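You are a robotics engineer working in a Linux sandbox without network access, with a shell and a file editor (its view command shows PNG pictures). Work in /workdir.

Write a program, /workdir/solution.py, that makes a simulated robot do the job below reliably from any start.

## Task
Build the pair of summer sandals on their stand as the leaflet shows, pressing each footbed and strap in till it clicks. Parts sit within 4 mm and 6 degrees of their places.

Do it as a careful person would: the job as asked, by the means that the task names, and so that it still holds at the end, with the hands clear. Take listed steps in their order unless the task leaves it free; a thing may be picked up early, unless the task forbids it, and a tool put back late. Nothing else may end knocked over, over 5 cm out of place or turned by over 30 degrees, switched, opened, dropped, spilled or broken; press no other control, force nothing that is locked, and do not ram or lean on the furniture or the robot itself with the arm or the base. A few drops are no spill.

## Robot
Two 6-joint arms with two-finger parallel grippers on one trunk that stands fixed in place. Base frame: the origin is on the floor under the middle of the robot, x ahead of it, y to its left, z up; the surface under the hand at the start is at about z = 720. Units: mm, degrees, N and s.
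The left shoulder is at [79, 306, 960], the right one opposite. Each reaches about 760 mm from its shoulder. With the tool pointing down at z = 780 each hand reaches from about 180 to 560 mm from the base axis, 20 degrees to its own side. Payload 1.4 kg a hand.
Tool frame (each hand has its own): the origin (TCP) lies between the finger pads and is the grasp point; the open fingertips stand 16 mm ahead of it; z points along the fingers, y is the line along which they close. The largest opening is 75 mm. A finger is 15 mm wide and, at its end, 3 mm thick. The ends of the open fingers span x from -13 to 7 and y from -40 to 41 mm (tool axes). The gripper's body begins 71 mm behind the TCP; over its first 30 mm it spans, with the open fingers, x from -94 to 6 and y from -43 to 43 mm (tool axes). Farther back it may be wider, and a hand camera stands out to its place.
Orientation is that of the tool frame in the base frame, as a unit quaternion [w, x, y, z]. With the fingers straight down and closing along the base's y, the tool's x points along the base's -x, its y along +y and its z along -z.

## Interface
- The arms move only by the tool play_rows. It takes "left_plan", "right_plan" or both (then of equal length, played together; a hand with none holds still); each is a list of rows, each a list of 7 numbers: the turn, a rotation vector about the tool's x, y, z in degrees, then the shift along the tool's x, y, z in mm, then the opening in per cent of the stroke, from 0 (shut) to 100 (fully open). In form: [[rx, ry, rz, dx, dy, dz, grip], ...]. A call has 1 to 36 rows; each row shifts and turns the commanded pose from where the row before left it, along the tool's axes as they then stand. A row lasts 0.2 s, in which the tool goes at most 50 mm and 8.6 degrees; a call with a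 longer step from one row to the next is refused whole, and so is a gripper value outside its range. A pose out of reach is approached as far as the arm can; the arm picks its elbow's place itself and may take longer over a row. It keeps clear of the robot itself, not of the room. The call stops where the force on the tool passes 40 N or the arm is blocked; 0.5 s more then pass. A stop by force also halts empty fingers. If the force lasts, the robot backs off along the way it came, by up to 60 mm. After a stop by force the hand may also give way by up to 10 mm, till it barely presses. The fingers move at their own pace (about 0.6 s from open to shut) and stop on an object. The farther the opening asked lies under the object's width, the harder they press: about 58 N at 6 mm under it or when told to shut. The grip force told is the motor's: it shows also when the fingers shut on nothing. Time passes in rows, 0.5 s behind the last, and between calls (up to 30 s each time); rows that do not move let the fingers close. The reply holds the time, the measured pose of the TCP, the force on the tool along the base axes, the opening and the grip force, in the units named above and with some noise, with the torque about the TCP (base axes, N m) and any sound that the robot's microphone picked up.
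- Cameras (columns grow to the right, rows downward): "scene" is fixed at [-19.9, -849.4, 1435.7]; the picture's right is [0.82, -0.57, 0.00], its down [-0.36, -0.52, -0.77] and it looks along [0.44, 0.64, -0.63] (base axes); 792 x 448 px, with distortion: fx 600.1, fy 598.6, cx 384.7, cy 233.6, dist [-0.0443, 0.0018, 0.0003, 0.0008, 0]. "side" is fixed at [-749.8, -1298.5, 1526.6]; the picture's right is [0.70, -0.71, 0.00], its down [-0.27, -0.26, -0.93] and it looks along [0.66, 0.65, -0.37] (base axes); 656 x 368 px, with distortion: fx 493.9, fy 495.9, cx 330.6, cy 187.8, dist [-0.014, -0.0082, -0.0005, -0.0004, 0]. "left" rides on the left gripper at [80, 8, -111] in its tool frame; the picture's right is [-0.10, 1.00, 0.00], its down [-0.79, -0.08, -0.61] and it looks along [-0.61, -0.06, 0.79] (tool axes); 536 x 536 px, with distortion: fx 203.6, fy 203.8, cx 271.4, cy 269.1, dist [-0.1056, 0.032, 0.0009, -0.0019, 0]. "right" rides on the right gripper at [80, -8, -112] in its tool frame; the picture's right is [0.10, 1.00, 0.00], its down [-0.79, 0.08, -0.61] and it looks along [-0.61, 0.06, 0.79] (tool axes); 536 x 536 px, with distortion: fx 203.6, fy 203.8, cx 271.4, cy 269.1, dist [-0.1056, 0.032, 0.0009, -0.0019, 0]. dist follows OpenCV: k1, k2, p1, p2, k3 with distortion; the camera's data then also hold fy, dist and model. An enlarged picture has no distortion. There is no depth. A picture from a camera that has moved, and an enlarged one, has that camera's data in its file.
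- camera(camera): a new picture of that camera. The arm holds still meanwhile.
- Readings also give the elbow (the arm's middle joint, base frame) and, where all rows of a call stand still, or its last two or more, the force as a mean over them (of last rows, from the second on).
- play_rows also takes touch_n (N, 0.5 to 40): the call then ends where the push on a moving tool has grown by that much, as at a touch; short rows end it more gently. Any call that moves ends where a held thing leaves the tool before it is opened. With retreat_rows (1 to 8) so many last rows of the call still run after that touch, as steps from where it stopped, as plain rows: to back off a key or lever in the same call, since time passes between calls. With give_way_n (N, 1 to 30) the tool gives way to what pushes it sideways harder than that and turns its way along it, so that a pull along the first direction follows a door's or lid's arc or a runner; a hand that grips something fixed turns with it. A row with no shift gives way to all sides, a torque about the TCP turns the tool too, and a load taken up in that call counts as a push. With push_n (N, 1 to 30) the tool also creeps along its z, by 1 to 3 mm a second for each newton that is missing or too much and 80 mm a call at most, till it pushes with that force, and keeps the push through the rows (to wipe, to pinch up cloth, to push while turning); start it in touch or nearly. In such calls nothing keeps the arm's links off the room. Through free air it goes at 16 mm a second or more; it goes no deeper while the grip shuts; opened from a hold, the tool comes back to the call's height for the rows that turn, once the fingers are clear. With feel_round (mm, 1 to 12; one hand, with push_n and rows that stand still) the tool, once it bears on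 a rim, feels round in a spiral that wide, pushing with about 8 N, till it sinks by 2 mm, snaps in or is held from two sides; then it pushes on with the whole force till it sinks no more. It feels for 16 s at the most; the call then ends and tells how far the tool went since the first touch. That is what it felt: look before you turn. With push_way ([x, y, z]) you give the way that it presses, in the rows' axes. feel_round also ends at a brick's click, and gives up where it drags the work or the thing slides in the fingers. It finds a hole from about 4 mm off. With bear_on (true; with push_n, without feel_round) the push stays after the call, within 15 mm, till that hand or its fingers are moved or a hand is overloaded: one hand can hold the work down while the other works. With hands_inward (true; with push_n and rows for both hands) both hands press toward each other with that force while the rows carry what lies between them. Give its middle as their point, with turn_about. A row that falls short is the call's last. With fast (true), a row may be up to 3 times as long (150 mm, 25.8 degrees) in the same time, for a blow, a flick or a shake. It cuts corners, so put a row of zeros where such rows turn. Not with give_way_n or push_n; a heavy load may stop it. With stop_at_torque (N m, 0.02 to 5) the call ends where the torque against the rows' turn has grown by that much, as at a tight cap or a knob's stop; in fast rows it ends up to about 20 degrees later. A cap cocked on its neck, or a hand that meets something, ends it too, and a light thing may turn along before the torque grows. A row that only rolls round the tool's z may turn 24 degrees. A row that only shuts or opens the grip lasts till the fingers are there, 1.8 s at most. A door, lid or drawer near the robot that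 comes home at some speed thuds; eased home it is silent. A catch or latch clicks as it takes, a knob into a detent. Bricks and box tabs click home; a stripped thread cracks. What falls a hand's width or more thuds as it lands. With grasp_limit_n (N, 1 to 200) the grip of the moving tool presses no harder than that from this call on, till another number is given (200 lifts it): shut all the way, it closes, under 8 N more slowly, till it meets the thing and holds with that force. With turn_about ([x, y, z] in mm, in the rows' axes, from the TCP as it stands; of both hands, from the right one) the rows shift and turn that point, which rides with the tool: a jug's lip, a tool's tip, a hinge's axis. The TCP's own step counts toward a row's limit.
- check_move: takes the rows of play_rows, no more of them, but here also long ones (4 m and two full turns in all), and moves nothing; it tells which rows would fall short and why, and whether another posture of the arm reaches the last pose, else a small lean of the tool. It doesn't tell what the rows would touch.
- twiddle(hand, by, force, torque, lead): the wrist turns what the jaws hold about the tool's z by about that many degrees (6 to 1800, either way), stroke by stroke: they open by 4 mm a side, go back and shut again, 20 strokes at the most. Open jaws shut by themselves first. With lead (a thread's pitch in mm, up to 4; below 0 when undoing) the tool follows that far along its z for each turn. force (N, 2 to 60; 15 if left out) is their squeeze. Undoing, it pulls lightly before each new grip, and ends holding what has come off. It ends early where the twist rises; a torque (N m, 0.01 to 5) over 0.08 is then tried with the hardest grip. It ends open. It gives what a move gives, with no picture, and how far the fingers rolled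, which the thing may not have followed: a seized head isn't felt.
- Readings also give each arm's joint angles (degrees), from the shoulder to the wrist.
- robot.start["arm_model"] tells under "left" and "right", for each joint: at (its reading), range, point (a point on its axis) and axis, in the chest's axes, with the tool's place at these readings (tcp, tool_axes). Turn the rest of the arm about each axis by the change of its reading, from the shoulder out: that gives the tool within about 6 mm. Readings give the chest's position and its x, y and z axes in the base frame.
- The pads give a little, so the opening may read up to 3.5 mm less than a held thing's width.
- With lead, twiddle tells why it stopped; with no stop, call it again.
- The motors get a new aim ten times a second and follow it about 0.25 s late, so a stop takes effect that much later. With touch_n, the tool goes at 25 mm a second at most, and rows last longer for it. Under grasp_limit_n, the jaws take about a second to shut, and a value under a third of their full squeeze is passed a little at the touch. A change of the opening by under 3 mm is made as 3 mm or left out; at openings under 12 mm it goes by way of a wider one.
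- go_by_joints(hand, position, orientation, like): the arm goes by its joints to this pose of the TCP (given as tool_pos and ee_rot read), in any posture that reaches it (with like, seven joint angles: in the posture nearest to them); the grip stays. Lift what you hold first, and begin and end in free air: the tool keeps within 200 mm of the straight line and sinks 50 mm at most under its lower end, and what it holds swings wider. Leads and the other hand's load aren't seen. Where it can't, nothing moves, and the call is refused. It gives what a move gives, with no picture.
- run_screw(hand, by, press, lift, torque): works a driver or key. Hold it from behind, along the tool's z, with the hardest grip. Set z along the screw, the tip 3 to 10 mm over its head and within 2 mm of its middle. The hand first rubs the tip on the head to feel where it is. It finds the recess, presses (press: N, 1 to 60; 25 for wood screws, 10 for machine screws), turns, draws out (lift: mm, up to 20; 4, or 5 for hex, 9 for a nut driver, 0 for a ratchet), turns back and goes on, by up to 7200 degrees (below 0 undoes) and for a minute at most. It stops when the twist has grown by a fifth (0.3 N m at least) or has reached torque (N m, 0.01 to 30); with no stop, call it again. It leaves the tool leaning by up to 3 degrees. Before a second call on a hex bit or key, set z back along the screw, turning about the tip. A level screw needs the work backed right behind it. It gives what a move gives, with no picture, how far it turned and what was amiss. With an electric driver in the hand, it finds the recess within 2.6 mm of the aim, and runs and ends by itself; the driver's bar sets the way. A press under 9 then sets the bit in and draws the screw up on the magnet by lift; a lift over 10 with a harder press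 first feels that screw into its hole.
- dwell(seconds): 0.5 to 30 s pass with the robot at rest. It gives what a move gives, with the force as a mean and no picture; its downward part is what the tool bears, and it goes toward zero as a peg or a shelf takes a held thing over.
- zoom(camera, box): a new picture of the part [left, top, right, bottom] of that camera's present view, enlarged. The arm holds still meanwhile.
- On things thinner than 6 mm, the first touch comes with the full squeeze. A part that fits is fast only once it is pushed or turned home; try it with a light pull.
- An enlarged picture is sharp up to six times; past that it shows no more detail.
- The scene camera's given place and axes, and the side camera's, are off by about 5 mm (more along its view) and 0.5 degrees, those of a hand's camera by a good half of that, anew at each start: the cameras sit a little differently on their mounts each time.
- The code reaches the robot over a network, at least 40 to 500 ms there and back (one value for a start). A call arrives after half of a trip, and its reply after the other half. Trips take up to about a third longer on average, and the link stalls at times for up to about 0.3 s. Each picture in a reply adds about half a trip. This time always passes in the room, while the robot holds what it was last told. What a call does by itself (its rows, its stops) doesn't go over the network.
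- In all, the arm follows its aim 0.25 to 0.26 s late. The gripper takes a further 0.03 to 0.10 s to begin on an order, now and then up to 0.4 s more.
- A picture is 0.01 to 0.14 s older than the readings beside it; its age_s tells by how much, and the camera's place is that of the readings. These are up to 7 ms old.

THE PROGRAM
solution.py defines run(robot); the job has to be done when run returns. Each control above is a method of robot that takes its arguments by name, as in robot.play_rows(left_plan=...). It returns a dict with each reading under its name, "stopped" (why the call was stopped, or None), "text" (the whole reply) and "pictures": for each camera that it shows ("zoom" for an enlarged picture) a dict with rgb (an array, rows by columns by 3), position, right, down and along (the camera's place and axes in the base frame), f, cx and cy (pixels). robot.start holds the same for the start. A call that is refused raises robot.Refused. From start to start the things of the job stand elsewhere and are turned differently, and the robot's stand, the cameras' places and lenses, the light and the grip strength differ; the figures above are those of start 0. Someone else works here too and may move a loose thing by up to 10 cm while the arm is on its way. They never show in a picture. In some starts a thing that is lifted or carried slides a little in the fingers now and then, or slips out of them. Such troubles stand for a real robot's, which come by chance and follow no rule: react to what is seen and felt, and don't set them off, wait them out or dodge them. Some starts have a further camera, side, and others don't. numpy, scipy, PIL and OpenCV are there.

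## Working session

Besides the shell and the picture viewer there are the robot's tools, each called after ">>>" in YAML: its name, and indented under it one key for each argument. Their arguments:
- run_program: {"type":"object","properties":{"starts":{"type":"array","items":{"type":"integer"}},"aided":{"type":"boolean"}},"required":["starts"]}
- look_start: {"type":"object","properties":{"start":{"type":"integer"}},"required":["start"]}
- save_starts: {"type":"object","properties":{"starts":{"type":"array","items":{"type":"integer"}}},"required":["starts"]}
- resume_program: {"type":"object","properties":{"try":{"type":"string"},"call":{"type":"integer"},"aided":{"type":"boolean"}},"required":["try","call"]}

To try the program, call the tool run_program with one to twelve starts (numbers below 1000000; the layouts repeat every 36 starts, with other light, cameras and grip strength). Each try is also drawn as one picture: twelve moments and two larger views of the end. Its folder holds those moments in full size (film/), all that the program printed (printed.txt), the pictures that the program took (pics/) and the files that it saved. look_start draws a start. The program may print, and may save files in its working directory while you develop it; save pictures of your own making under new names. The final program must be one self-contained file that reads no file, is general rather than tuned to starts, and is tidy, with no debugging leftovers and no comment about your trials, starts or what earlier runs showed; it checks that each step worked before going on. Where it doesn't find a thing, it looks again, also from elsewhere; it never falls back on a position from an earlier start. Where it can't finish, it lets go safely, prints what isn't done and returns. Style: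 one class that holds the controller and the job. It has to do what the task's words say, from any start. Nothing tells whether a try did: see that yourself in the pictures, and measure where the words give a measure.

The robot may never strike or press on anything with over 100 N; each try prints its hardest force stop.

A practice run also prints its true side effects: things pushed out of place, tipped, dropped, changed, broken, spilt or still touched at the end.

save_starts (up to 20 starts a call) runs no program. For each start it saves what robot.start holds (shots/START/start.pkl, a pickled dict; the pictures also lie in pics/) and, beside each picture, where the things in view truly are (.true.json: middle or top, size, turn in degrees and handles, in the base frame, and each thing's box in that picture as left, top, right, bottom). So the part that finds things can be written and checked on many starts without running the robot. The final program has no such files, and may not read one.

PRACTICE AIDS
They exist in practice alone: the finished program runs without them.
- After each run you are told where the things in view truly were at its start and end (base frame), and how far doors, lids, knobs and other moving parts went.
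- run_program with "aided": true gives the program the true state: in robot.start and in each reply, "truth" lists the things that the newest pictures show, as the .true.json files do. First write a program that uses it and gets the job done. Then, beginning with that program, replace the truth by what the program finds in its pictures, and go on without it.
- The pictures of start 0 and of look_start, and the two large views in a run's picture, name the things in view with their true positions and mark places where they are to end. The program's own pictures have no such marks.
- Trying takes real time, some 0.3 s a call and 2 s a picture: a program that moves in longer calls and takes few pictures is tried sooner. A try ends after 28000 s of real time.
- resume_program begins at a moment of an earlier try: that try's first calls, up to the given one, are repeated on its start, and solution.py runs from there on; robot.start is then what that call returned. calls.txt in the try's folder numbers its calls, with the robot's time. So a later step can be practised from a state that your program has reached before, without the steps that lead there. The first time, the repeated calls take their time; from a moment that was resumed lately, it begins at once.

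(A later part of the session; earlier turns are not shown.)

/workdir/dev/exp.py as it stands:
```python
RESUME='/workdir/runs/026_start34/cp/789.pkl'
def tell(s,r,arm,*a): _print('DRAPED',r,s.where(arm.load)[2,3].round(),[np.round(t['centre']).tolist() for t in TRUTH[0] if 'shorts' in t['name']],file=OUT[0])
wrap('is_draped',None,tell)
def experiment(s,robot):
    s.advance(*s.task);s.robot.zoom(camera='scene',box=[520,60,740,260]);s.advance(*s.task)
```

```bash
cd /workdir; wc -l src/*.py; grep -n '.\{121,\}' src/*.py | wc -l; cat dev/build.sh
```

```text
   191 src/a_geometry.py
   227 src/b_shapes.py
   260 src/c_vision.py
   406 src/d_control.py
   252 src/e_seeing.py
   171 src/f_plan.py
   342 src/g_job.py
  1849 total
35
cd /workdir; cat src/[a-z]_*.py > dev/sol.py; cat dev/sol.py dev/hooks.py dev/exp.py > solution.py
```

```bash
cd /workdir; cat src/a_geometry.py src/b_shapes.py
```

```text
"""Builds a pair of summer sandals on their stand with two arms and their hand cameras."""
from contextlib import suppress
from functools import lru_cache
from itertools import chain, islice, permutations, product, tee
from types import SimpleNamespace as Record

import cv2
import numpy as np
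from scipy.spatial.transform import Rotation

# ----------------------------------------------------------------------------- poses (mm, degrees)


def pose(turn=(0, 0, 0), shift=(0, 0, 0)):
    """The 4 x 4 pose of a rotation vector and a shift; both may be stacks."""
    turn, shift = np.broadcast_arrays(np.asarray(turn, float), np.asarray(shift, float))
    T = np.zeros(turn.shape[:-1] + (4, 4))
    matrices = Rotation.from_rotvec(np.radians(turn).reshape(-1, 3)).as_matrix()
    T[..., :3, :3] = matrices.reshape(turn.shape + (3,))
    T[..., :3, 3] = shift
    T[..., 3, 3] = 1
    return T


def at(x=0, y=0, z=0):
    return pose(shift=np.stack(np.broadcast_arrays(x, y, z), -1))


def turned(x=0, y=0, z=0):
    return pose(np.stack(np.broadcast_arrays(x, y, z), -1))


def step(v):
    """The pose of six numbers, the turn first."""
    v = np.asarray(v, float)
    return pose(v[..., :3], v[..., 3:])


def numbers(T):
    """The reverse of step."""
    turn = Rotation.from_matrix(T[..., :3, :3].reshape(-1, 3, 3)).as_rotvec(degrees=True)
    return np.concatenate([turn.reshape(T.shape[:-2] + (3,)), T[..., :3, 3]], -1)


inv = np.linalg.inv
norm = np.linalg.norm


def apply(T, points):
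    return np.asarray(points, float) @ np.swapaxes(T[..., :3, :3], -1, -2) + (
        T[..., None, :3, 3] if T.ndim > 2 else T[:3, 3])


def unit(v):
    return v / (norm(v, axis=-1, keepdims=True) + 1e-12)


def between(A, B, parts):
    """Poses on the straight way from A to B, at these fractions of it."""
    return A @ step(np.multiply.outer(parts, numbers(inv(A) @ B)))


def apart(A, B):
    """The angle and the distance between two poses."""
    v = numbers(inv(A) @ B)
    return norm(v[..., :3], axis=-1), norm(v[..., 3:], axis=-1)


# ----------------------------------------------------------------------------- the arms

SIDE = {"left": 1, "right": -1}
JOINT_LOW = np.array([-148, -88, 2, -88, 2, -118.0])
JOINT_HIGH = np.array([173, 118, 175, 88, 178, 118.0])
UPPER_ARM, FOREARM = 264, np.hypot(245, 60)
FLANGE = pose((0, 180, 0), (-44, 0, -166.3))


def links(hand, q):
    """The frames of the six links and of the tool at the joint angles q (the shoulder's first)."""
    s, q = SIDE[hand], np.moveaxis(np.asarray(q, float), -1, 0)
    frames = [at(60, 300 * s, 960) @ turned(z=-s * q[0])]
    for link in (at(20) @ turned(y=q[1]), at(z=264) @ turned(y=q[2] - 90), at(245, 0, 60) @ turned(y=q[3] - 90),
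                 at(z=-74) @ turned(x=s * (q[4] - 90)), turned(z=s * q[5]), FLANGE):
        frames.append(frames[-1] @ link)
    return frames


def joints(hand, T):
    """The joint angles for tool poses, and the room left to the nearest limit (below 0: out of reach)."""
    s, x, z = SIDE[hand], T[..., :3, 0], T[..., :3, 2]
    wrist = T[..., :3, 3] - 44 * x - 166.3 * z - (60, 300 * s, 960)
    yaw = np.arctan2(wrist[..., 1], wrist[..., 0])
    c, n = np.cos(yaw), np.sin(yaw)
    z_out, z_side = z[..., 0] * c + z[..., 1] * n, z[..., 1] * c - z[..., 0] * n
    x_out, x_side = x[..., 0] * c + x[..., 1] * n, x[..., 1] * c - x[..., 0] * n
    pitch, swing = np.arctan2(-z_out, -z[..., 2]), np.arcsin(np.clip(z_side, -1, 1))
    out = np.hypot(wrist[..., 0], wrist[..., 1]) - 20 + 74 * np.sin(pitch)
    up = wrist[..., 2] + 74 * np.cos(pitch)
    span = np.hypot(out, up)
    bend = np.arccos(np.clip((span ** 2 - UPPER_ARM ** 2 - FOREARM ** 2) / (2 * UPPER_ARM * FOREARM), -1, 1))
    shoulder = np.arctan2(out, up) - np.arctan2(FOREARM * np.sin(bend), UPPER_ARM + FOREARM * np.cos(bend))
    elbow = bend + np.arctan2(60, 245)
    roll = np.arctan2(-x_side * np.cos(swing) - (x_out * np.sin(pitch) + x[..., 2] * np.cos(pitch)) * np.sin(swing),
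                      x[..., 2] * np.sin(pitch) - x_out * np.cos(pitch))
    q = np.degrees(np.stack([-s * yaw, shoulder, elbow, (pitch - shoulder - elbow) % (2 * np.pi) - np.pi,
                             np.pi / 2 + s * swing, s * roll], -1))
    return q, np.minimum(np.minimum(q - JOINT_LOW, JOINT_HIGH - q).min(-1), (UPPER_ARM + FOREARM - span) / 1.5)


# ----------------------------------------------------------------------------- shapes, made of six-sided cells

FELT, TABLE, WOOD, PRINT, CORK, SOLE, TAN, BRASS, SHINE, RED, WHITE, BLUE, GREY, OTHER = range(14)
FACES = np.array([[0, 1, 2, 3], [4, 5, 6, 7], [0, 1, 5, 4], [1, 2, 6, 5], [2, 3, 7, 6], [3, 0, 4, 7]])


def along_edges(starts, ends, spacing):
    """Evenly spaced points on line segments, and the segments' directions there."""
    starts, ends = starts.reshape(-1, 3), ends.reshape(-1, 3)
    counts = np.round(norm(ends - starts, axis=1) / spacing + 0.2).astype(int)
    index = np.repeat(np.arange(len(counts)), counts)
    parts = (np.arange(len(index)) - np.repeat(np.cumsum(counts) - counts, counts) + 0.5) / counts[index]
    return starts[index] + (ends - starts)[index] * parts[:, None], unit(ends - starts)[index]


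def loft(sections, material, spacing=None, ribs=False):
    """A solid through a row of quadrilaterals; with a spacing, its edges are looked for in pictures."""
    sections = np.asarray(sections, float)
    corners = np.concatenate([sections[:-1], sections[1:]], 1)
    faces, centres = corners[:, FACES], corners.mean(1)
    normals = unit(np.cross(faces[:, :, 2] - faces[:, :, 0], faces[:, :, 3] - faces[:, :, 1]))
    normals *= np.sign(((faces.mean(2) - centres[:, None]) * normals).sum(-1))[..., None]
    rings = sections if ribs else sections[[0, -1]]
    points, tangents = along_edges(np.concatenate([sections[:-1], rings]),
                                   np.concatenate([sections[1:], np.roll(rings, 1, 1)]), spacing or 1e9)
    return Record(corners=corners, centres=centres, radii=norm(corners - centres[:, None], axis=2).max(1),
                  normals=normals, offsets=(normals * faces.mean(2)).sum(-1), points=points, tangents=tangents,
                  materials=np.full(len(corners), material))


def join(shapes):
    shapes = list(shapes)
    return Record(**{key: np.concatenate([vars(s)[key] for s in shapes]) for key in vars(shapes[0])})


def placed(shape, T):
    normals = shape.normals @ T[:3, :3].T
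    return Record(**{**vars(shape), "corners": apply(T, shape.corners), "centres": apply(T, shape.centres),
                     "normals": normals, "offsets": shape.offsets + normals @ T[:3, 3],
                     "points": apply(T, shape.points), "tangents": shape.tangents @ T[:3, :3].T})


def block(x, y, levels, material, spacing=None):
    """An upright block about (x, y); each level gives a height and the half sizes there."""
    signs = ((-1, -1), (1, -1), (1, 1), (-1, 1))
    return loft([[(x + i * a, y + j * b, z) for i, j in signs] for z, a, b in levels], material, spacing)


def resting(shape, turn):
    """The pose in which a shape that is turned like this just touches z = 0."""
    return at(z=-apply(turn, shape.corners)[..., 2].min()) @ turn


def cast(shape, rays):
    """Depth, material and normal where rays from the origin first meet a shape."""
    i, j = np.nonzero((shape.centres ** 2).sum(1) - (rays @ shape.centres.T) ** 2 < shape.radii ** 2)
    rate = np.einsum("pkj,pj->pk", shape.normals[j], rays[i]) + 1e-12
    depths = shape.offsets[j] / rate
    entries = np.where(rate < 0, depths, -np.inf)
    entry = entries.max(1)
    hits = np.nonzero((entry < np.where(rate > 0, depths, np.inf).min(1)) & (entry > 0))[0]
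    hits = hits[np.argsort(-entry[hits])]
    depth, material, normal = np.full(len(rays), 1e4), np.full(len(rays), OTHER), np.zeros((len(rays), 3))
    depth[i[hits]], material[i[hits]] = entry[hits], shape.materials[j[hits]]
    normal[i[hits]] = shape.normals[j[hits], entries[hits].argmax(1)]
    return depth, material, normal


def clearance(shape, points, radii=0.0, enough=20.0):
    """How far a set of balls stays off a shape."""
    radii = np.broadcast_to(radii, points.shape[:-1]).ravel()
    points = points.reshape(-1, 3)
    room = (radii.max() + enough)
    near = np.nonzero((shape.corners.min(1) < points.max(0) + room).all(1)
                      & (shape.corners.max(1) > points.min(0) - room).all(1))[0]
    centres = shape.centres[near]
    squares = (points ** 2).sum(1)[:, None] - 2 * points @ centres.T + (centres ** 2).sum(1)
    i, j = np.nonzero(squares < (shape.radii[near] + radii[:, None] + enough) ** 2)
    gaps = (np.einsum("pkj,pj->pk", shape.normals[near[j]], points[i]) - shape.offsets[near[j]]).max(1)
    gaps = np.maximum(gaps, np.sqrt(np.abs(squares[i, j])) - shape.radii[near[j]])
    return (gaps - radii[i]).min(initial=enough)


# The sole of the right sandal from heel to toe: y, x of its inner side, x of its outer side.
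SOLE_OUTLINE = np.array([
    (-117.4, -7.9, 10.8), (-111.3, -18.3, 20.1), (-105.5, -23.1, 24.8), (-95, -27.5, 29.3), (-83, -29.6, 31.0),
    (-60, -26.0, 30.2), (-40, -23.1, 29.7), (-24, -21.9, 29.7), (-12, -23.6, 30.6), (5, -29.2, 33.5),
    (20, -35.2, 36.9), (33, -40.7, 40.4), (42, -43.0, 41.0), (60, -45.1, 38.9), (78, -47.7, 35.9),
    (89.6, -45.5, 29.2), (99.5, -42.1, 21.7), (109.7, -35.3, 9.6), (115.5, -27.1, -0.8), (117.3, -21.9, -5.6)])
PINS = ((30.7, -83.5), (101, -83.5), (36.5, -107), (96, -107), (16.5, 97.5), (96, 98.7))
TABLE_Z, FELT_Z = 720, 729
STAND_TOP, SANDAL_OFFSET = 14, 65
PLATFORM_TOP, RECESS_FLOOR, SOCKET_TOP, SOCKET_FLOOR = 24, 20, 20.2, 6
FOOTBED_TOP, FOOTBED_INSET = 12, 4
TANG, STRAP_WIDTH, STRAP_WALL = 17.0, 19.9, 2.6
# For each strap: the x and y of its middle in the right sandal, half its span, and its arch's height.
STRAPS = {
    "red": Record(x=-6.55, y=81.15, half=46.75, rise=33.5, material=RED),
    "white": Record(x=-0.75, y=38.95, half=48.75, rise=50.3, material=WHITE),
    "blue": Record(x=2.9, y=-7.3, half=38.15, rise=71.0, material=BLUE)}
# A finger from its tip to its root: z, x of its front and back edges, y of its inner and outer faces.
FINGER = np.array([(16, 6, -3.7, 0, 2.5), (14.8, 6, -7, 0, 3.1), (-11, 6.5, -29, 0.7, 7.3),
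                   (-26, 6.7, -42, 1.6, 13.2), (-38, 6, -54, 1.5, 17), (-48, 6, -72, 1.7, 20),
                   (-55, 6, -90, 2, 22), (-71, 6, -94, 2, 24)])


def sole_ring(mirror, inset, z):
    """The sole's outline, drawn in by inset: up its outer side and down its inner side."""
    y, inner, outer = SOLE_OUTLINE.T
    ring = np.concatenate([np.c_[outer, y], np.c_[inner, y][::-1]])
    normals = unit(np.roll(ring, -1, 0) - ring) @ [[0, -1], [1, 0]]
    mitres = normals + np.roll(normals, 1, 0)
    ring = ring - inset * mitres / (mitres * normals).sum(1, keepdims=True)
    return np.c_[ring * (mirror, 1), np.full(len(ring), z)]


def sole_slab(mirror, lower, upper, material, spacing=None):
    """A layer in the sole's shape; lower and upper give the inset and the height of its faces."""
    low, high, n = sole_ring(mirror, *lower), sole_ring(mirror, *upper), len(SOLE_OUTLINE)
    return loft(np.stack([low[:n], high[:n], high[::-1][:n], low[::-1][:n]], 1), material, spacing)


def top_edges(shape):
    """The shape with only the edges on its top to be looked for."""
    on_top = shape.points[:, 2] > shape.corners[..., 2].max() - 0.01
    return Record(**{**vars(shape), "points": shape.points[on_top], "tangents": shape.tangents[on_top]})


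def stand_shape():
    shapes = [block(0, 0, [(0, 131, 131), (STAND_TOP - 1.2, 131, 131)], WOOD, 9),
              block(0, 0, [(STAND_TOP - 1.2, 131, 131), (STAND_TOP, 129.8, 129.8)], WOOD)]
    for mirror in (1, -1):
        mark = top_edges(sole_slab(mirror, (0, STAND_TOP - 0.5), (0, STAND_TOP + 0.02), PRINT, 9))
        shapes.append(placed(mark, at(mirror * SANDAL_OFFSET)))
        shapes += [block(mirror * x, y, [(STAND_TOP, 3.7, 3.7), (STAND_TOP + 9, 2.2, 2.2)], BRASS) for x, y in PINS]
    return join(shapes)


def socket_shape():
    """A brass socket; what is looked for is the shiny ring round its mouth, but for the rounded corners."""
    shapes = [block(0, 0, [(2, 5, 10.9), (SOCKET_TOP - 0.4, 5, 10.9)], BRASS)]
    for a, b, top, material in ((5, 10.9, SOCKET_TOP, SHINE), (3.7, 9.65, SOCKET_TOP + 0.02, BRASS)):
        shapes.append(top_edges(block(0, 0, [(SOCKET_TOP - 0.4, a, b), (top, a, b)], material, 5)))
    return join(shapes)


def platform_shape(mirror):
    rim = np.stack([sole_ring(mirror, *corner) for corner in
                    ((-0.2, RECESS_FLOOR), (-0.2, PLATFORM_TOP), (1.4, PLATFORM_TOP), (3.3, RECESS_FLOOR))], 1)
    shapes = [sole_slab(mirror, (-0.2, 0), (-0.2, 4.7), SOLE, 7),
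              sole_slab(mirror, (-0.2, 4.7), (-0.2, RECESS_FLOOR), CORK),
              top_edges(loft(np.concatenate([rim, rim[:1]]), CORK, 7))]
    return join(shapes + [placed(socket_shape(), at(mirror * strap.x + end * strap.half, strap.y))
                          for strap in STRAPS.values() for end in (1, -1)])


def footbed_shape(mirror):
    return join([sole_slab(mirror, (FOOTBED_INSET + 1.3, 0), (FOOTBED_INSET, 1.3), TAN, 5),
                 sole_slab(mirror, (FOOTBED_INSET, 1.3), (FOOTBED_INSET, 10.2), TAN),
                 sole_slab(mirror, (FOOTBED_INSET, 10.2), (FOOTBED_INSET + 1.8, FOOTBED_TOP), TAN, 5)])


def arch(strap, count):
    """Points and outward normals of the middle of a strap's wall; x runs along its span, z up from the tangs."""
    angles = np.linspace(0, np.pi, 2001)
    line = np.c_[strap.half * np.sign(np.cos(angles)) * np.abs(np.cos(angles)) ** 0.8,
                 0 * angles, strap.rise * np.abs(np.sin(angles)) ** 0.8]
    lengths = np.r_[0, np.cumsum(norm(np.diff(line, axis=0), axis=1))]
    index = np.minimum(np.searchsorted(lengths, np.linspace(0, lengths[-1], count)), len(line) - 1)
    return line[index], np.cross((0, 1, 0), unit(np.gradient(line, axis=0)))[index]


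def strap_shape(strap):
    line, normals = arch(strap, 25)
    sections = [line + normals * i * STRAP_WALL / 2 + (0, j * STRAP_WIDTH / 2, 0)
                for i, j in ((1, 1), (1, -1), (-1, -1), (-1, 1))]
    levels = [(-TANG, 0.7, 6.8), (1.2 - TANG, 1.35, 7.4), (0, 1.35, 7.4)]
    return join([loft(np.stack(sections, 1), strap.material, 4, ribs=True)]
                + [block(end * strap.half, 0, levels, BRASS, 2.5) for end in (1, -1)])


def gripper_shape(opening, spacing=None):
    shapes = [block(-44, 0, [(-101, 50, 43), (-71, 50, 43)], GREY)]
    for side in (1, -1):
        sections = np.array([[(x, side * (opening / 2 + y), z) for x, y in
                              ((front, inner), (front, outer), (back, outer), (back, inner))]
                             for z, front, back, inner, outer in FINGER])
        shapes += [loft(sections[:4], GREY, spacing), loft(sections[3:], GREY)]
    return join(shapes)


def board_shape():
    """The felt board with its strap holders; the origin lies on the felt."""
    shapes = [block(0, 0, [(-9, 440, 165), (-0.1, 440, 165)], WOOD, 25), block(0, 0, [(-1, 435, 160), (0, 435, 160)], FELT, 25)]
    for side in (1, -1):
        for end in (1, -1):
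            shapes += [block(side * x + end * STRAPS[name].half, -135, [(0, 7, 11), (8, 7, 11)], WOOD)
                       for name, x in (("blue", 255), ("white", 380))]
            shapes.append(block(side * 418, 45 + end * STRAPS["red"].half, [(0, 11, 7), (8, 11, 7)], WOOD))
    return join(shapes)


def heap_shape(places, scale):
    """A dome over these places of the table, for a heap of cloth."""
    centre, angles = places.mean(0), np.linspace(0, 2 * np.pi, 25)
    ways = np.c_[np.cos(angles), np.sin(angles)]
    directions = unit(places - centre)
    radii = [norm(places - centre, axis=1)[directions @ way > 0.996].max(initial=20) for way in ways]
    profile = scale * np.array([(0.05, 0), (1, 0), (0.8, 70), (0.05, 125)])
    return loft([[(*(centre + part * radius * way), TABLE_Z + z) for part, z in profile]
                 for radius, way in zip(radii, ways)], OTHER)


def limb_balls(hand, q, camera):
    """Balls that cover the arm from the elbow to the gripper's motor, with the camera and its stick."""
    frames = links(hand, q)
    stick = np.linspace((-15, 0, -150), camera, 9)
    groups = ((frames[2], np.linspace((0, 0, 0), (245, 0, 60), 7), 45), (frames[3], [(0, 0, -37), (45, 0, -74)], 40),
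              (frames[6], np.linspace((-44, 0, -112), (-44, 0, -166), 4), 33), (frames[6], stick[:-1], 10),
              (frames[6], stick[-1:], 20))
    return (np.concatenate([apply(T, centres) for T, centres, _ in groups], -2),
            np.concatenate([[radius] * len(centres) for _, centres, radius in groups]))


@lru_cache
def gripper_balls(opening):
    """Points over the skin of the gripper, dense at the fingertips, and the room to keep round each."""
    body, *fingers = gripper_shape(opening).corners
    grid = np.array([(x, y, z) for x in np.linspace(-94, 6, 8) for y in np.linspace(-43, 43, 7) for z in (-71, -101)])
    fingers = np.array(fingers)
    points = np.concatenate([along_edges(fingers[:, :4], fingers[:, 4:], 3.5)[0], fingers[:, :4].reshape(-1, 3), grid,
                             along_edges(fingers[:, :4], np.roll(fingers[:, :4], 1, 1), 9)[0]])
    return points, np.clip(-points[:, 2] / 50, 0, 1.5)


# ----------------------------------------------------------------------------- ways to hold the parts


def hold(T, width, gap, away, cost, skew=np.eye(4)):
    """A tool pose in a part's frame, the width held, the play to open by, and the way that the hand comes from.

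    With a skew the hand comes at the part askew, and the part turns square to the fingers as they shut.
    """
    return Record(T=skew @ T, square=T, width=width, opening=width + gap, away=np.array(away, float), cost=cost)


def way_out(T, held):
    """The way, level or straight up, in which the hand leaves a part that it has put down at T."""
    away = T[:3, :3] @ held.away
    return unit(away * ((0, 0, 1) if away[2] > 0.7 else (1, 1, 0)))


def tip_at(attitude, point, direction):
    """The tool pose of this attitude whose fingertips reach just as far as point, along direction."""
    tips = apply(attitude, [(6, 0, 15.5), (-4.6, 0, 15.5)])
    middle = tips.mean(0)
    return at(*(point - middle - np.asarray(direction) * ((tips - middle) @ direction).max())) @ attitude


def sole_holds(mirror, inset, level, stations):
    """Across a sole's narrow part, with the fingertips level above its underside."""
    holds = []
    for rank, y in enumerate(stations):
        inner, outer = (np.interp([y - 8, y + 8], SOLE_OUTLINE[:, 0], SOLE_OUTLINE[:, k]) for k in (1, 2))
        middle, width = mirror * (inner + outer) / 2, (outer - inner).mean() - 2 * inset
        point = np.array([middle.mean(), y, level])
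        for yaw, lean in product((90, -90), range(-21, 57, 7)):
            attitude = turned(z=yaw - np.degrees((middle[1] - middle[0]) / 16)) @ turned(y=180 - lean)
            T, cost = tip_at(attitude, point, (0, 0, -1)), rank + (lean / 25) ** 2
            holds += [hold(T, width, 18, (0, 0, 1), cost), hold(T, width, 9, (0, 0, 1), cost + 2)]
            if lean > 40:
                holds += [hold(T, width, 21, (0, 0, 1), cost + 10 + abs(skew) / 2, at(*point) @ turned(z=skew) @ at(*-point))
                          for skew in (-16, -9, 9, 16)]
    return holds


def pinch(point, normal, swing, depth):
    """The tool pose that takes a strap's wall by its faces, with the fingertips depth past its middle line."""
    wall = np.eye(4)
    wall[:3, :3] = np.c_[np.cross(normal, (0, 1, 0)), normal, (0, 1, 0)]
    return tip_at(wall @ turned(y=-swing), point + (0, depth, 0) + wall[:3, 0] * 6 * np.tan(np.radians(18 - swing)), (0, 1, 0))


def strap_holds(strap):
    """By the two edges of the crown or from either side by the faces of the wall; in need, at a leg or a tang."""
    holds, (line, normals) = [], arch(strap, 13)
    for half_turn in (turned(), turned(z=180)):
        for k, lean in chain(product([6], range(-45, 46, 15)), product((1, 3, 9, 11), (-30, 0, 30))):
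            T = half_turn @ at(*line[k]) @ turned(y=np.degrees(np.arctan2(*normals[k, ::2])))
            holds.append(hold(T @ turned(y=180 - lean) @ at(5, 0, -4), STRAP_WIDTH, 14, T[:3, 2], (lean / 30) ** 2 + 20 * (k != 6)))
        for yaw, lean in product((90, -90), (-25, 0, 25, 50)):
            T = tip_at(turned(z=yaw) @ turned(y=-lean), np.array([strap.half, 0, -3]), (0, 0, 1))
            holds.append(hold(half_turn @ T, STRAP_WALL, 18, (0, 0, -1), 20))
        for k, flip, swing, depth in product((6, 1, 3, 9, 11), (1, -1), range(-35, 56, 10), (6, 2)):
            holds.append(hold(half_turn @ pinch(line[k], flip * normals[k], swing, depth), STRAP_WALL, 18,
                              -half_turn[:3, 1], 1 + ((swing - 15) / 25) ** 2 + 2 * (depth < 4) + (k != 6)))
    return holds


def askew_pinches(strap):
    """Pinches all along the wall and askew to it, for a strap that has come to lie where it is hard to get at."""
    holds, (line, normals) = [], arch(strap, 13)
    for k, flip, swing in product(range(13), (1, -1), range(-35, 66, 12)):
        T, tangent = pinch(line[k], flip * normals[k], swing, 2), np.cross(normals[k], (0, 1, 0))
        for yaw, roll, half_turn in product((0, -20, 20, -40, 40), (0, -25, 25), (turned(), turned(z=180))):
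            skew = half_turn @ at(*line[k]) @ turned(y=yaw) @ pose(roll * tangent) @ at(*-line[k]) @ half_turn
            holds.append(hold(half_turn @ T, STRAP_WALL, 20 + 0.5 * abs(yaw) + 0.4 * abs(roll),
                              -(skew @ half_turn)[:3, 1], 4 + abs(yaw) / 8 + abs(roll) / 5, skew))
    return holds
```

```bash
cd /workdir; cat src/c_vision.py
```

```text
# ----------------------------------------------------------------------------- fitting shapes to pictures

COLOURS = np.array([(64, 92, 99), (152, 125, 95), (170, 138, 96), (104, 82, 64), (180, 152, 115), (150, 148, 140),
                    (195, 165, 118), (125, 98, 42), (255, 235, 150), (150, 38, 48), (180, 180, 177), (48, 62, 125),
                    (46, 46, 46), (120, 115, 110)])
# Brightness and two hues from logarithms of red, green and blue. Shade changes the first, so it counts little.
TONE_AXES = np.array([[0.13, 0.13, 0.13], [0.7, 0, -0.7], [-0.5, 1.0, -0.5]], np.float32)


def tones(rgb):
    return np.log(np.asarray(rgb, np.float32) + 14) @ TONE_AXES.T


PALETTE = tones(COLOURS)


def picture(data):
    """What is kept of a picture; pure black stands for parts that weren't seen."""
    unseen = cv2.morphologyEx((data["rgb"].max(2) == 0).astype(np.uint8), cv2.MORPH_OPEN, np.ones((9, 9)))
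    return Record(tones=tones(data["rgb"]), f=data["f"], centre=np.array([data["cx"], data["cy"]]) - 0.5,
                  seen=np.pad(cv2.dilate(unseen, np.ones((7, 7)))[2:-2, 2:-2] == 0, 2), slopes={})


def lens_matrix(data):
    return np.array([[data["f"], 0, data["cx"] - 0.5], [0, data.get("fy", data["f"]), data["cy"] - 0.5], [0, 0, 1]])


def pixels(pic, points):
    return points[..., :2] / np.maximum(points[..., 2:], 5) * pic.f + pic.centre


def lookup(image, uv):
    u = np.clip(uv[..., 0] + 0.5, 0, image.shape[1] - 1).astype(np.int32)
    v = np.clip(uv[..., 1] + 0.5, 0, image.shape[0] - 1).astype(np.int32)
    return image.reshape((-1,) + image.shape[2:]).take(v * image.shape[1] + u, axis=0)


def crossways(points, tangents):
    """The normals, in the picture, of edges given in the camera's frame."""
    along = unit(tangents[..., :2] - points[..., :2] / np.maximum(points[..., 2:], 5) * tangents[..., 2:])
    return np.stack([along[..., 1], -along[..., 0]], -1)


def visible_edges(pic, shape, Z, around):
    """The edges that a shape at Z shows among the things around it, with the change of tone to expect."""
    own = placed(shape, Z)
    scene = join([own, around])
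    sight = np.cross(own.tangents, unit(own.points))
    index = np.nonzero(lookup(pic.seen, pixels(pic, own.points)) & (norm(sight, axis=1) > 0.3))[0]
    points, aside = own.points[index], 0.15 * unit(sight[index])
    (depth_a, stuff_a, normal_a), (depth_b, stuff_b, normal_b) = (cast(scene, unit(points + s * aside)) for s in (1, -1))
    contrast = PALETTE[stuff_a] - PALETTE[stuff_b]
    signed = (norm(contrast, axis=1) > 0.17) & (stuff_a != OTHER) & (stuff_b != OTHER)
    drawn = signed | (stuff_a != stuff_b) | (np.abs(depth_a - depth_b) > 6) | ((normal_a * normal_b).sum(1) < 0.5)
    keep = drawn & (np.abs(np.minimum(depth_a, depth_b) - norm(points, axis=1)) < 1.5)
    contrast = np.where(signed[:, None], unit(contrast), (1, 0, 0))
    return Record(points=shape.points[index[keep]], tangents=shape.tangents[index[keep]], signed=signed[keep],
                  contrast=contrast[keep].astype(np.float32), weights=np.where(signed[keep], 1, 0.35))


def edge_scores(pic, edges, poses, blur):
    """For each pose, how much of the edges lies on changes of tone that run their way."""
    if blur not in pic.slopes:
        soft = cv2.GaussianBlur(pic.tones, (0, 0), blur) * (blur * 0.3)
        pic.slopes[blur] = np.stack([cv2.Sobel(soft, -1, 1, 0), cv2.Sobel(soft, -1, 0, 1)], -1, dtype=np.float16)
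    pick = slice(None, None, len(edges.points) // 200 + 1)
    points = apply(poses, edges.points[pick]).astype(np.float32)
    normals = crossways(points, (edges.tangents[pick] @ np.swapaxes(poses[:, :3, :3], 1, 2)).astype(np.float32))
    uv = pixels(pic, points)
    slope = (lookup(pic.slopes[blur], uv) * edges.contrast[pick, :, None]).sum(2)
    across = slope[..., 0] * normals[..., 0] + slope[..., 1] * normals[..., 1]
    along = np.abs(slope[..., 0] * normals[..., 1] - slope[..., 1] * normals[..., 0])
    across = np.where(edges.signed[pick], across, np.abs(across))
    fits = np.maximum(across - along, 0) / (np.abs(across) + along + np.where(edges.signed[pick], 0.06, 0.03))
    return (fits * lookup(pic.seen, uv)) @ edges.weights[pick] / edges.weights[pick].sum()


def find_edges(pic, edges, Z, reach):
    """Where each edge point shows in the picture, up to about reach pixels off; its normal; how clear it is."""
    points = apply(Z, edges.points)
    uv, normals = pixels(pic, points), crossways(points, edges.tangents @ Z[:3, :3].T)
    offsets = np.arange(-2 * reach - 2, 2 * reach + 2.1, 0.5)
    soft, profiles = cv2.GaussianBlur(pic.tones, (0, 0), 0.8), 0
    for aside in (-3, -1.5, 0, 1.5, 3):
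        grid = (uv + aside * normals[:, ::-1] * (1, -1))[:, None] + offsets[:, None] * normals[:, None]
        profiles += cv2.remap(soft, grid.astype(np.float32), None, cv2.INTER_LINEAR, borderMode=cv2.BORDER_REPLICATE)
    slopes = np.gradient(np.einsum("nkc,nc->nk", profiles / 5, edges.contrast), 0.5, axis=1)
    slopes = np.where(edges.signed[:, None], slopes, np.abs(slopes))
    before, here, after = slopes[:, :-2], slopes[:, 1:-1], slopes[:, 2:]
    peaks = np.where((here >= before) & (here > after), np.maximum(here, 0), 0)
    best = np.arange(len(uv)), (peaks * np.exp(-0.5 * (offsets[1:-1] / reach) ** 2)).argmax(1)
    vertex = 0.25 * (before - after)[best] / np.minimum((before - 2 * here + after)[best], -1e-9)
    clear = np.clip((peaks[best] - 0.006) / np.where(edges.signed, 0.02, 0.012), 0, 1)
    return uv + (offsets[1:-1][best[1]] + np.clip(vertex, -0.25, 0.25))[:, None] * normals, normals, clear


def search(pic, edges, Z, covariance, rng):
    """The best fitting pose near Z, by sampling ever more finely round the best ones so far."""
    root = np.linalg.cholesky(covariance)
    draws = rng.normal(size=(1200, 6))
    draws[0] = 0
    shifts = pixels(pic, apply(Z @ step(draws[:60] @ root.T), edges.points[::5]))
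    spread = np.sqrt(((shifts - shifts[0]) ** 2).sum(-1).mean())
    for blur in (12, 8, 6, 4, 3, 2, 1.5):
        if blur <= max(spread * 0.6, 2):
            scores = edge_scores(pic, edges, Z @ step(draws @ root.T), blur) - 0.003 * (draws ** 2).sum(1)
            best = draws[np.argsort(-scores)[:16]]
            scatter = rng.normal(size=(320, 6)) * min(0.5, 1.3 * blur / spread)
            mixes = (best[rng.integers(16, size=320)] - best[rng.integers(16, size=320)]) * rng.random((320, 1)) ** 2
            draws = np.concatenate([best, np.repeat(best, 20, 0) + scatter * rng.random((320, 1)) + mixes])
    return Z @ step(best[0] @ root.T)


def fit(pic, shape, guess, covariance, around, rng):
    """Fits a shape's pose in the camera's frame. Gives the pose, what the picture tells of it, and a quality."""
    results = []
    while len(results) < 3 and not any(result.quality > 0.8 for result in results):
        results.append(fit_once(pic, shape, guess, covariance, around, rng))
    return max(results, key=lambda result: result.quality)


def fit_once(pic, shape, guess, covariance, around, rng):
    Z, prior = guess, inv(covariance)
    edges = visible_edges(pic, shape, Z, around)
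    if edges.weights.sum() > 12:
        Z = search(pic, edges, Z, covariance, rng)
    for reach in (4, 2.5, 1.5):
        edges = visible_edges(pic, shape, Z, around) if reach > 2 else edges
        if edges.weights.sum() <= 12:
            return Record(Z=guess, quality=0.0, count=0)
        found, normals, clear = find_edges(pic, edges, Z, reach)
        noise = np.hypot(0.5, 0.2 * pic.f / apply(Z, edges.points)[:, 2])
        share = min(1, 40 / edges.weights.sum())
        for _ in range(4):
            misses = ((pixels(pic, apply(Z @ step(1e-3 * np.eye(7, 6, -1)), edges.points)) - found) * normals).sum(-1)
            miss, slopes = misses[0] / noise, (misses[1:] - misses[0]) / 1e-3 / noise
            weights = share * edges.weights * clear / (1 + (miss * 2 / reach) ** 2) ** 2
            information, pull = (slopes * weights) @ slopes.T, -(slopes * weights) @ miss
            change = np.linalg.solve(information + prior, pull - prior @ numbers(inv(guess) @ Z))
            Z = Z @ step(change)
    quality = (edges.weights * clear * np.exp(-0.5 * (miss / 1.5) ** 2)).sum() / edges.weights.sum()
    return Record(Z=Z, information=information, pull=pull - information @ change, quality=quality,
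                  count=edges.weights.sum())


# ----------------------------------------------------------------------------- finding things in views from above

MAP_CORNER, MAP_SIZE = np.array([760, 720]), (630, 1440)
MAP_PLACES = (MAP_CORNER - np.moveaxis(np.indices(MAP_SIZE), 0, 2)).astype(np.float32)
WIDE = Record(f=400, centre=np.array([500, 600]), seen=np.pad(np.ones((800, 1000), bool), 1))
NOTHING = block(0, 0, [(-20, 1, 1), (-10, 1, 1)], OTHER)


def bump(near, spread):
    """A bell round a place, over the pixels of a view from above."""
    return np.exp(-0.5 * (((MAP_PLACES - near) / spread) ** 2).sum(2))


def disc(size):
    return cv2.getStructuringElement(cv2.MORPH_ELLIPSE, (size, size))


def covered(view, corners, border):
    """The pixels of a view that cells with these corners cover."""
    mask = np.zeros(MAP_SIZE, np.uint8)
    for outline in np.clip(pixels(view, apply(inv(view.camera), corners)), -5000, 5000):
        cv2.fillConvexPoly(mask, cv2.convexHull(outline.astype(np.int32)), 1)
    return cv2.dilate(mask, disc(border)) > 0


def likeness(view, material):
    """How well each pixel's colour suits a material."""
    spread = {RED: (0.3, 0.25, 0.25), BLUE: (0.3, 0.2, 0.1), WHITE: (0.25, 0.11, 0.06), FELT: (0.25, 0.13, 0.07)}
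    misses = (view.tones - PALETTE[material]) / np.float32(spread.get(material, (0.25, 0.2, 0.08)))
    return np.exp(-0.5 * (misses ** 2).sum(2)) * view.seen


def patches(view, material, gaps, least):
    """Where a view shows a material, with narrow gaps filled and narrow parts left out."""
    mask = cv2.medianBlur((likeness(view, material) > 0.25).astype(np.uint8), 5)
    return cv2.morphologyEx(cv2.morphologyEx(mask, cv2.MORPH_CLOSE, disc(gaps)), cv2.MORPH_OPEN, disc(least)) > 0


def felt_pose(votes):
    """The pose of the board whose felt takes in most of the votes in a view from above."""
    options = []
    for yaw in range(-12, 13):
        turn = cv2.getRotationMatrix2D((MAP_SIZE[1] / 2, MAP_SIZE[0] / 2), -yaw, 1)
        sums = cv2.blur(cv2.warpAffine(votes, turn, MAP_SIZE[::-1]), (870, 320), borderType=cv2.BORDER_CONSTANT)
        _, best, _, place = cv2.minMaxLoc(sums)
        options.append((best, yaw, MAP_CORNER - (cv2.invertAffineTransform(turn) @ (*place, 1))[::-1]))
    _, yaw, place = max(options)
    return at(*place, FELT_Z) @ turned(z=yaw - 90)


def edge_field(view, blur):
    """The strength and the doubled direction of the edges near each pixel, as complex numbers."""
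    if ("field", blur) not in view.slopes:
        soft = cv2.GaussianBlur(view.tones * np.float32([1.6, 1, 1]), (0, 0), 0.8)
        slopes = (cv2.Sobel(soft, -1, 1, 0) + 1j * cv2.Sobel(soft, -1, 0, 1)) / 8 * view.seen[..., None]
        doubled = (slopes ** 2).sum(2)
        parts = cv2.GaussianBlur(np.dstack([doubled.real, doubled.imag, np.abs(doubled)]).astype(np.float32), (0, 0), blur)
        view.slopes["field", blur] = (parts[..., 0] + 1j * parts[..., 1]) / (parts[..., 2] + 0.0006 / blur)
    return view.slopes["field", blur]


def distinct(poses, rating, count, gap):
    """The indices of the best rated poses that differ from each other by more than gap."""
    order = np.argsort(-rating)[:3000]
    marks = np.c_[poses[order, :2, 3], 40 * poses[order, :3, 2], 60 * np.abs(poses[order, :3, 0])]
    chosen, free = [], np.ones(len(order), bool)
    while free.any() and len(chosen) < count:
        chosen.append(free.argmax())
        free &= (norm(marks - marks[chosen[-1]], axis=1) > gap) | (poses[order, :2, 1] @ poses[order[chosen[-1]], :2, 1] < -0.5)
    return order[chosen]


def proposals(view, thing, attitudes, floors, region, rng, count=3):
    """Likely poses of a thing in a region of a view, found by laying its top edges on those in the picture."""
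    colour = likeness(view, thing.material) * region
    colours = {blur: cv2.blur(cv2.dilate(colour, disc(2 * blur + 1)), (2 * blur + 1,) * 2) for blur in (3, 2, 1)}
    odds = np.cumsum(np.abs(edge_field(view, 1)) ** 2 * colours[2] ** 3 + 1e-9, dtype=float)
    skin, found = thing.shape.centres[thing.shape.materials == thing.material], []

    def rate(poses, blur):
        Z = (inv(view.camera) @ poses).astype(np.float32)
        points = apply(Z, rim.points[some]).astype(np.float32)
        normals = crossways(points, (rim.tangents[some] @ np.swapaxes(Z[:, :3, :3], 1, 2)).astype(np.float32))
        agreement = (lookup(edge_field(view, blur), pixels(view, points)) * (normals[..., 0] - 1j * normals[..., 1]) ** 2).real
        return np.maximum(agreement.mean(1), 0) * lookup(colours[blur], pixels(view, apply(Z, skin))).mean(1)

    for attitude in attitudes if odds[-1] > 20 else ():
        rim = visible_edges(WIDE, thing.shape, at(z=420) @ turned(x=180) @ attitude, NOTHING)
        some, pick = np.linspace(0, len(rim.points) - 1, 48).astype(int), rng.integers(len(rim.points), size=15000)
        v, u = np.unravel_index(np.searchsorted(odds, rng.random(len(pick)) * odds[-1]), MAP_SIZE)
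        points, tangents = apply(attitude, rim.points)[pick], (rim.tangents @ attitude[:3, :3].T)[pick]
        yaws = rng.choice((0, 180), len(u)) - np.degrees(
            np.angle(edge_field(view, 2)[v, u]) / 2 + np.arctan2(tangents[:, 1], tangents[:, 0]))
        depths = view.camera[2, 3] - points[:, 2] - rng.choice(floors, len(u))
        rays = np.c_[(np.c_[u, v] - view.centre) / view.f, np.ones(len(u))] * depths[:, None]
        poses = at(*apply(view.camera, rays).T) @ turned(z=yaws) @ at(*-points.T) @ attitude
        for blur, size, kept in ((3, 1, 120), (3, 0.7, 60), (2, 0.5, 40), (2, 0.3, 25), (1, 0.2, 15), (1, 0, count)):
            rating = rate(poses, blur)
            best = distinct(poses, rating, kept, 14 + 20 * (1 - size))
            poses, rating = poses[best], rating[best]
            if size:
                jolts = rng.normal(size=(len(poses), 30, 6)) * size * thing.wobble
                jolts[:, 0] = 0
                centres = at(*poses[:, :3, 3].T)[:, None]
                poses = (centres @ step(jolts) @ inv(centres) @ poses[:, None]).reshape(-1, 4, 4)
        found += zip(rating, poses)
    found.sort(key=lambda entry: -entry[0])
    return [T for score, T in found[:8] if score > max(0.12, 0.6 * found[0][0])]


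# The least quality of a fit where a thing is expected, where it is searched for, and to prove that it is found.
GOOD_FIT = {"fingers": 0.4, "board": 0.3, "stand": 0.45, "platform": 0.35, "footbed": 0.4, "strap": 0.4}
SURE_FIT = {"stand": 0.6, "platform": 0.45, "footbed": 0.72, "strap": 0.4}
PROVEN_FIT = {"stand": 0.6, "platform": 0.48, "footbed": 0.6, "strap": 0.62}
```

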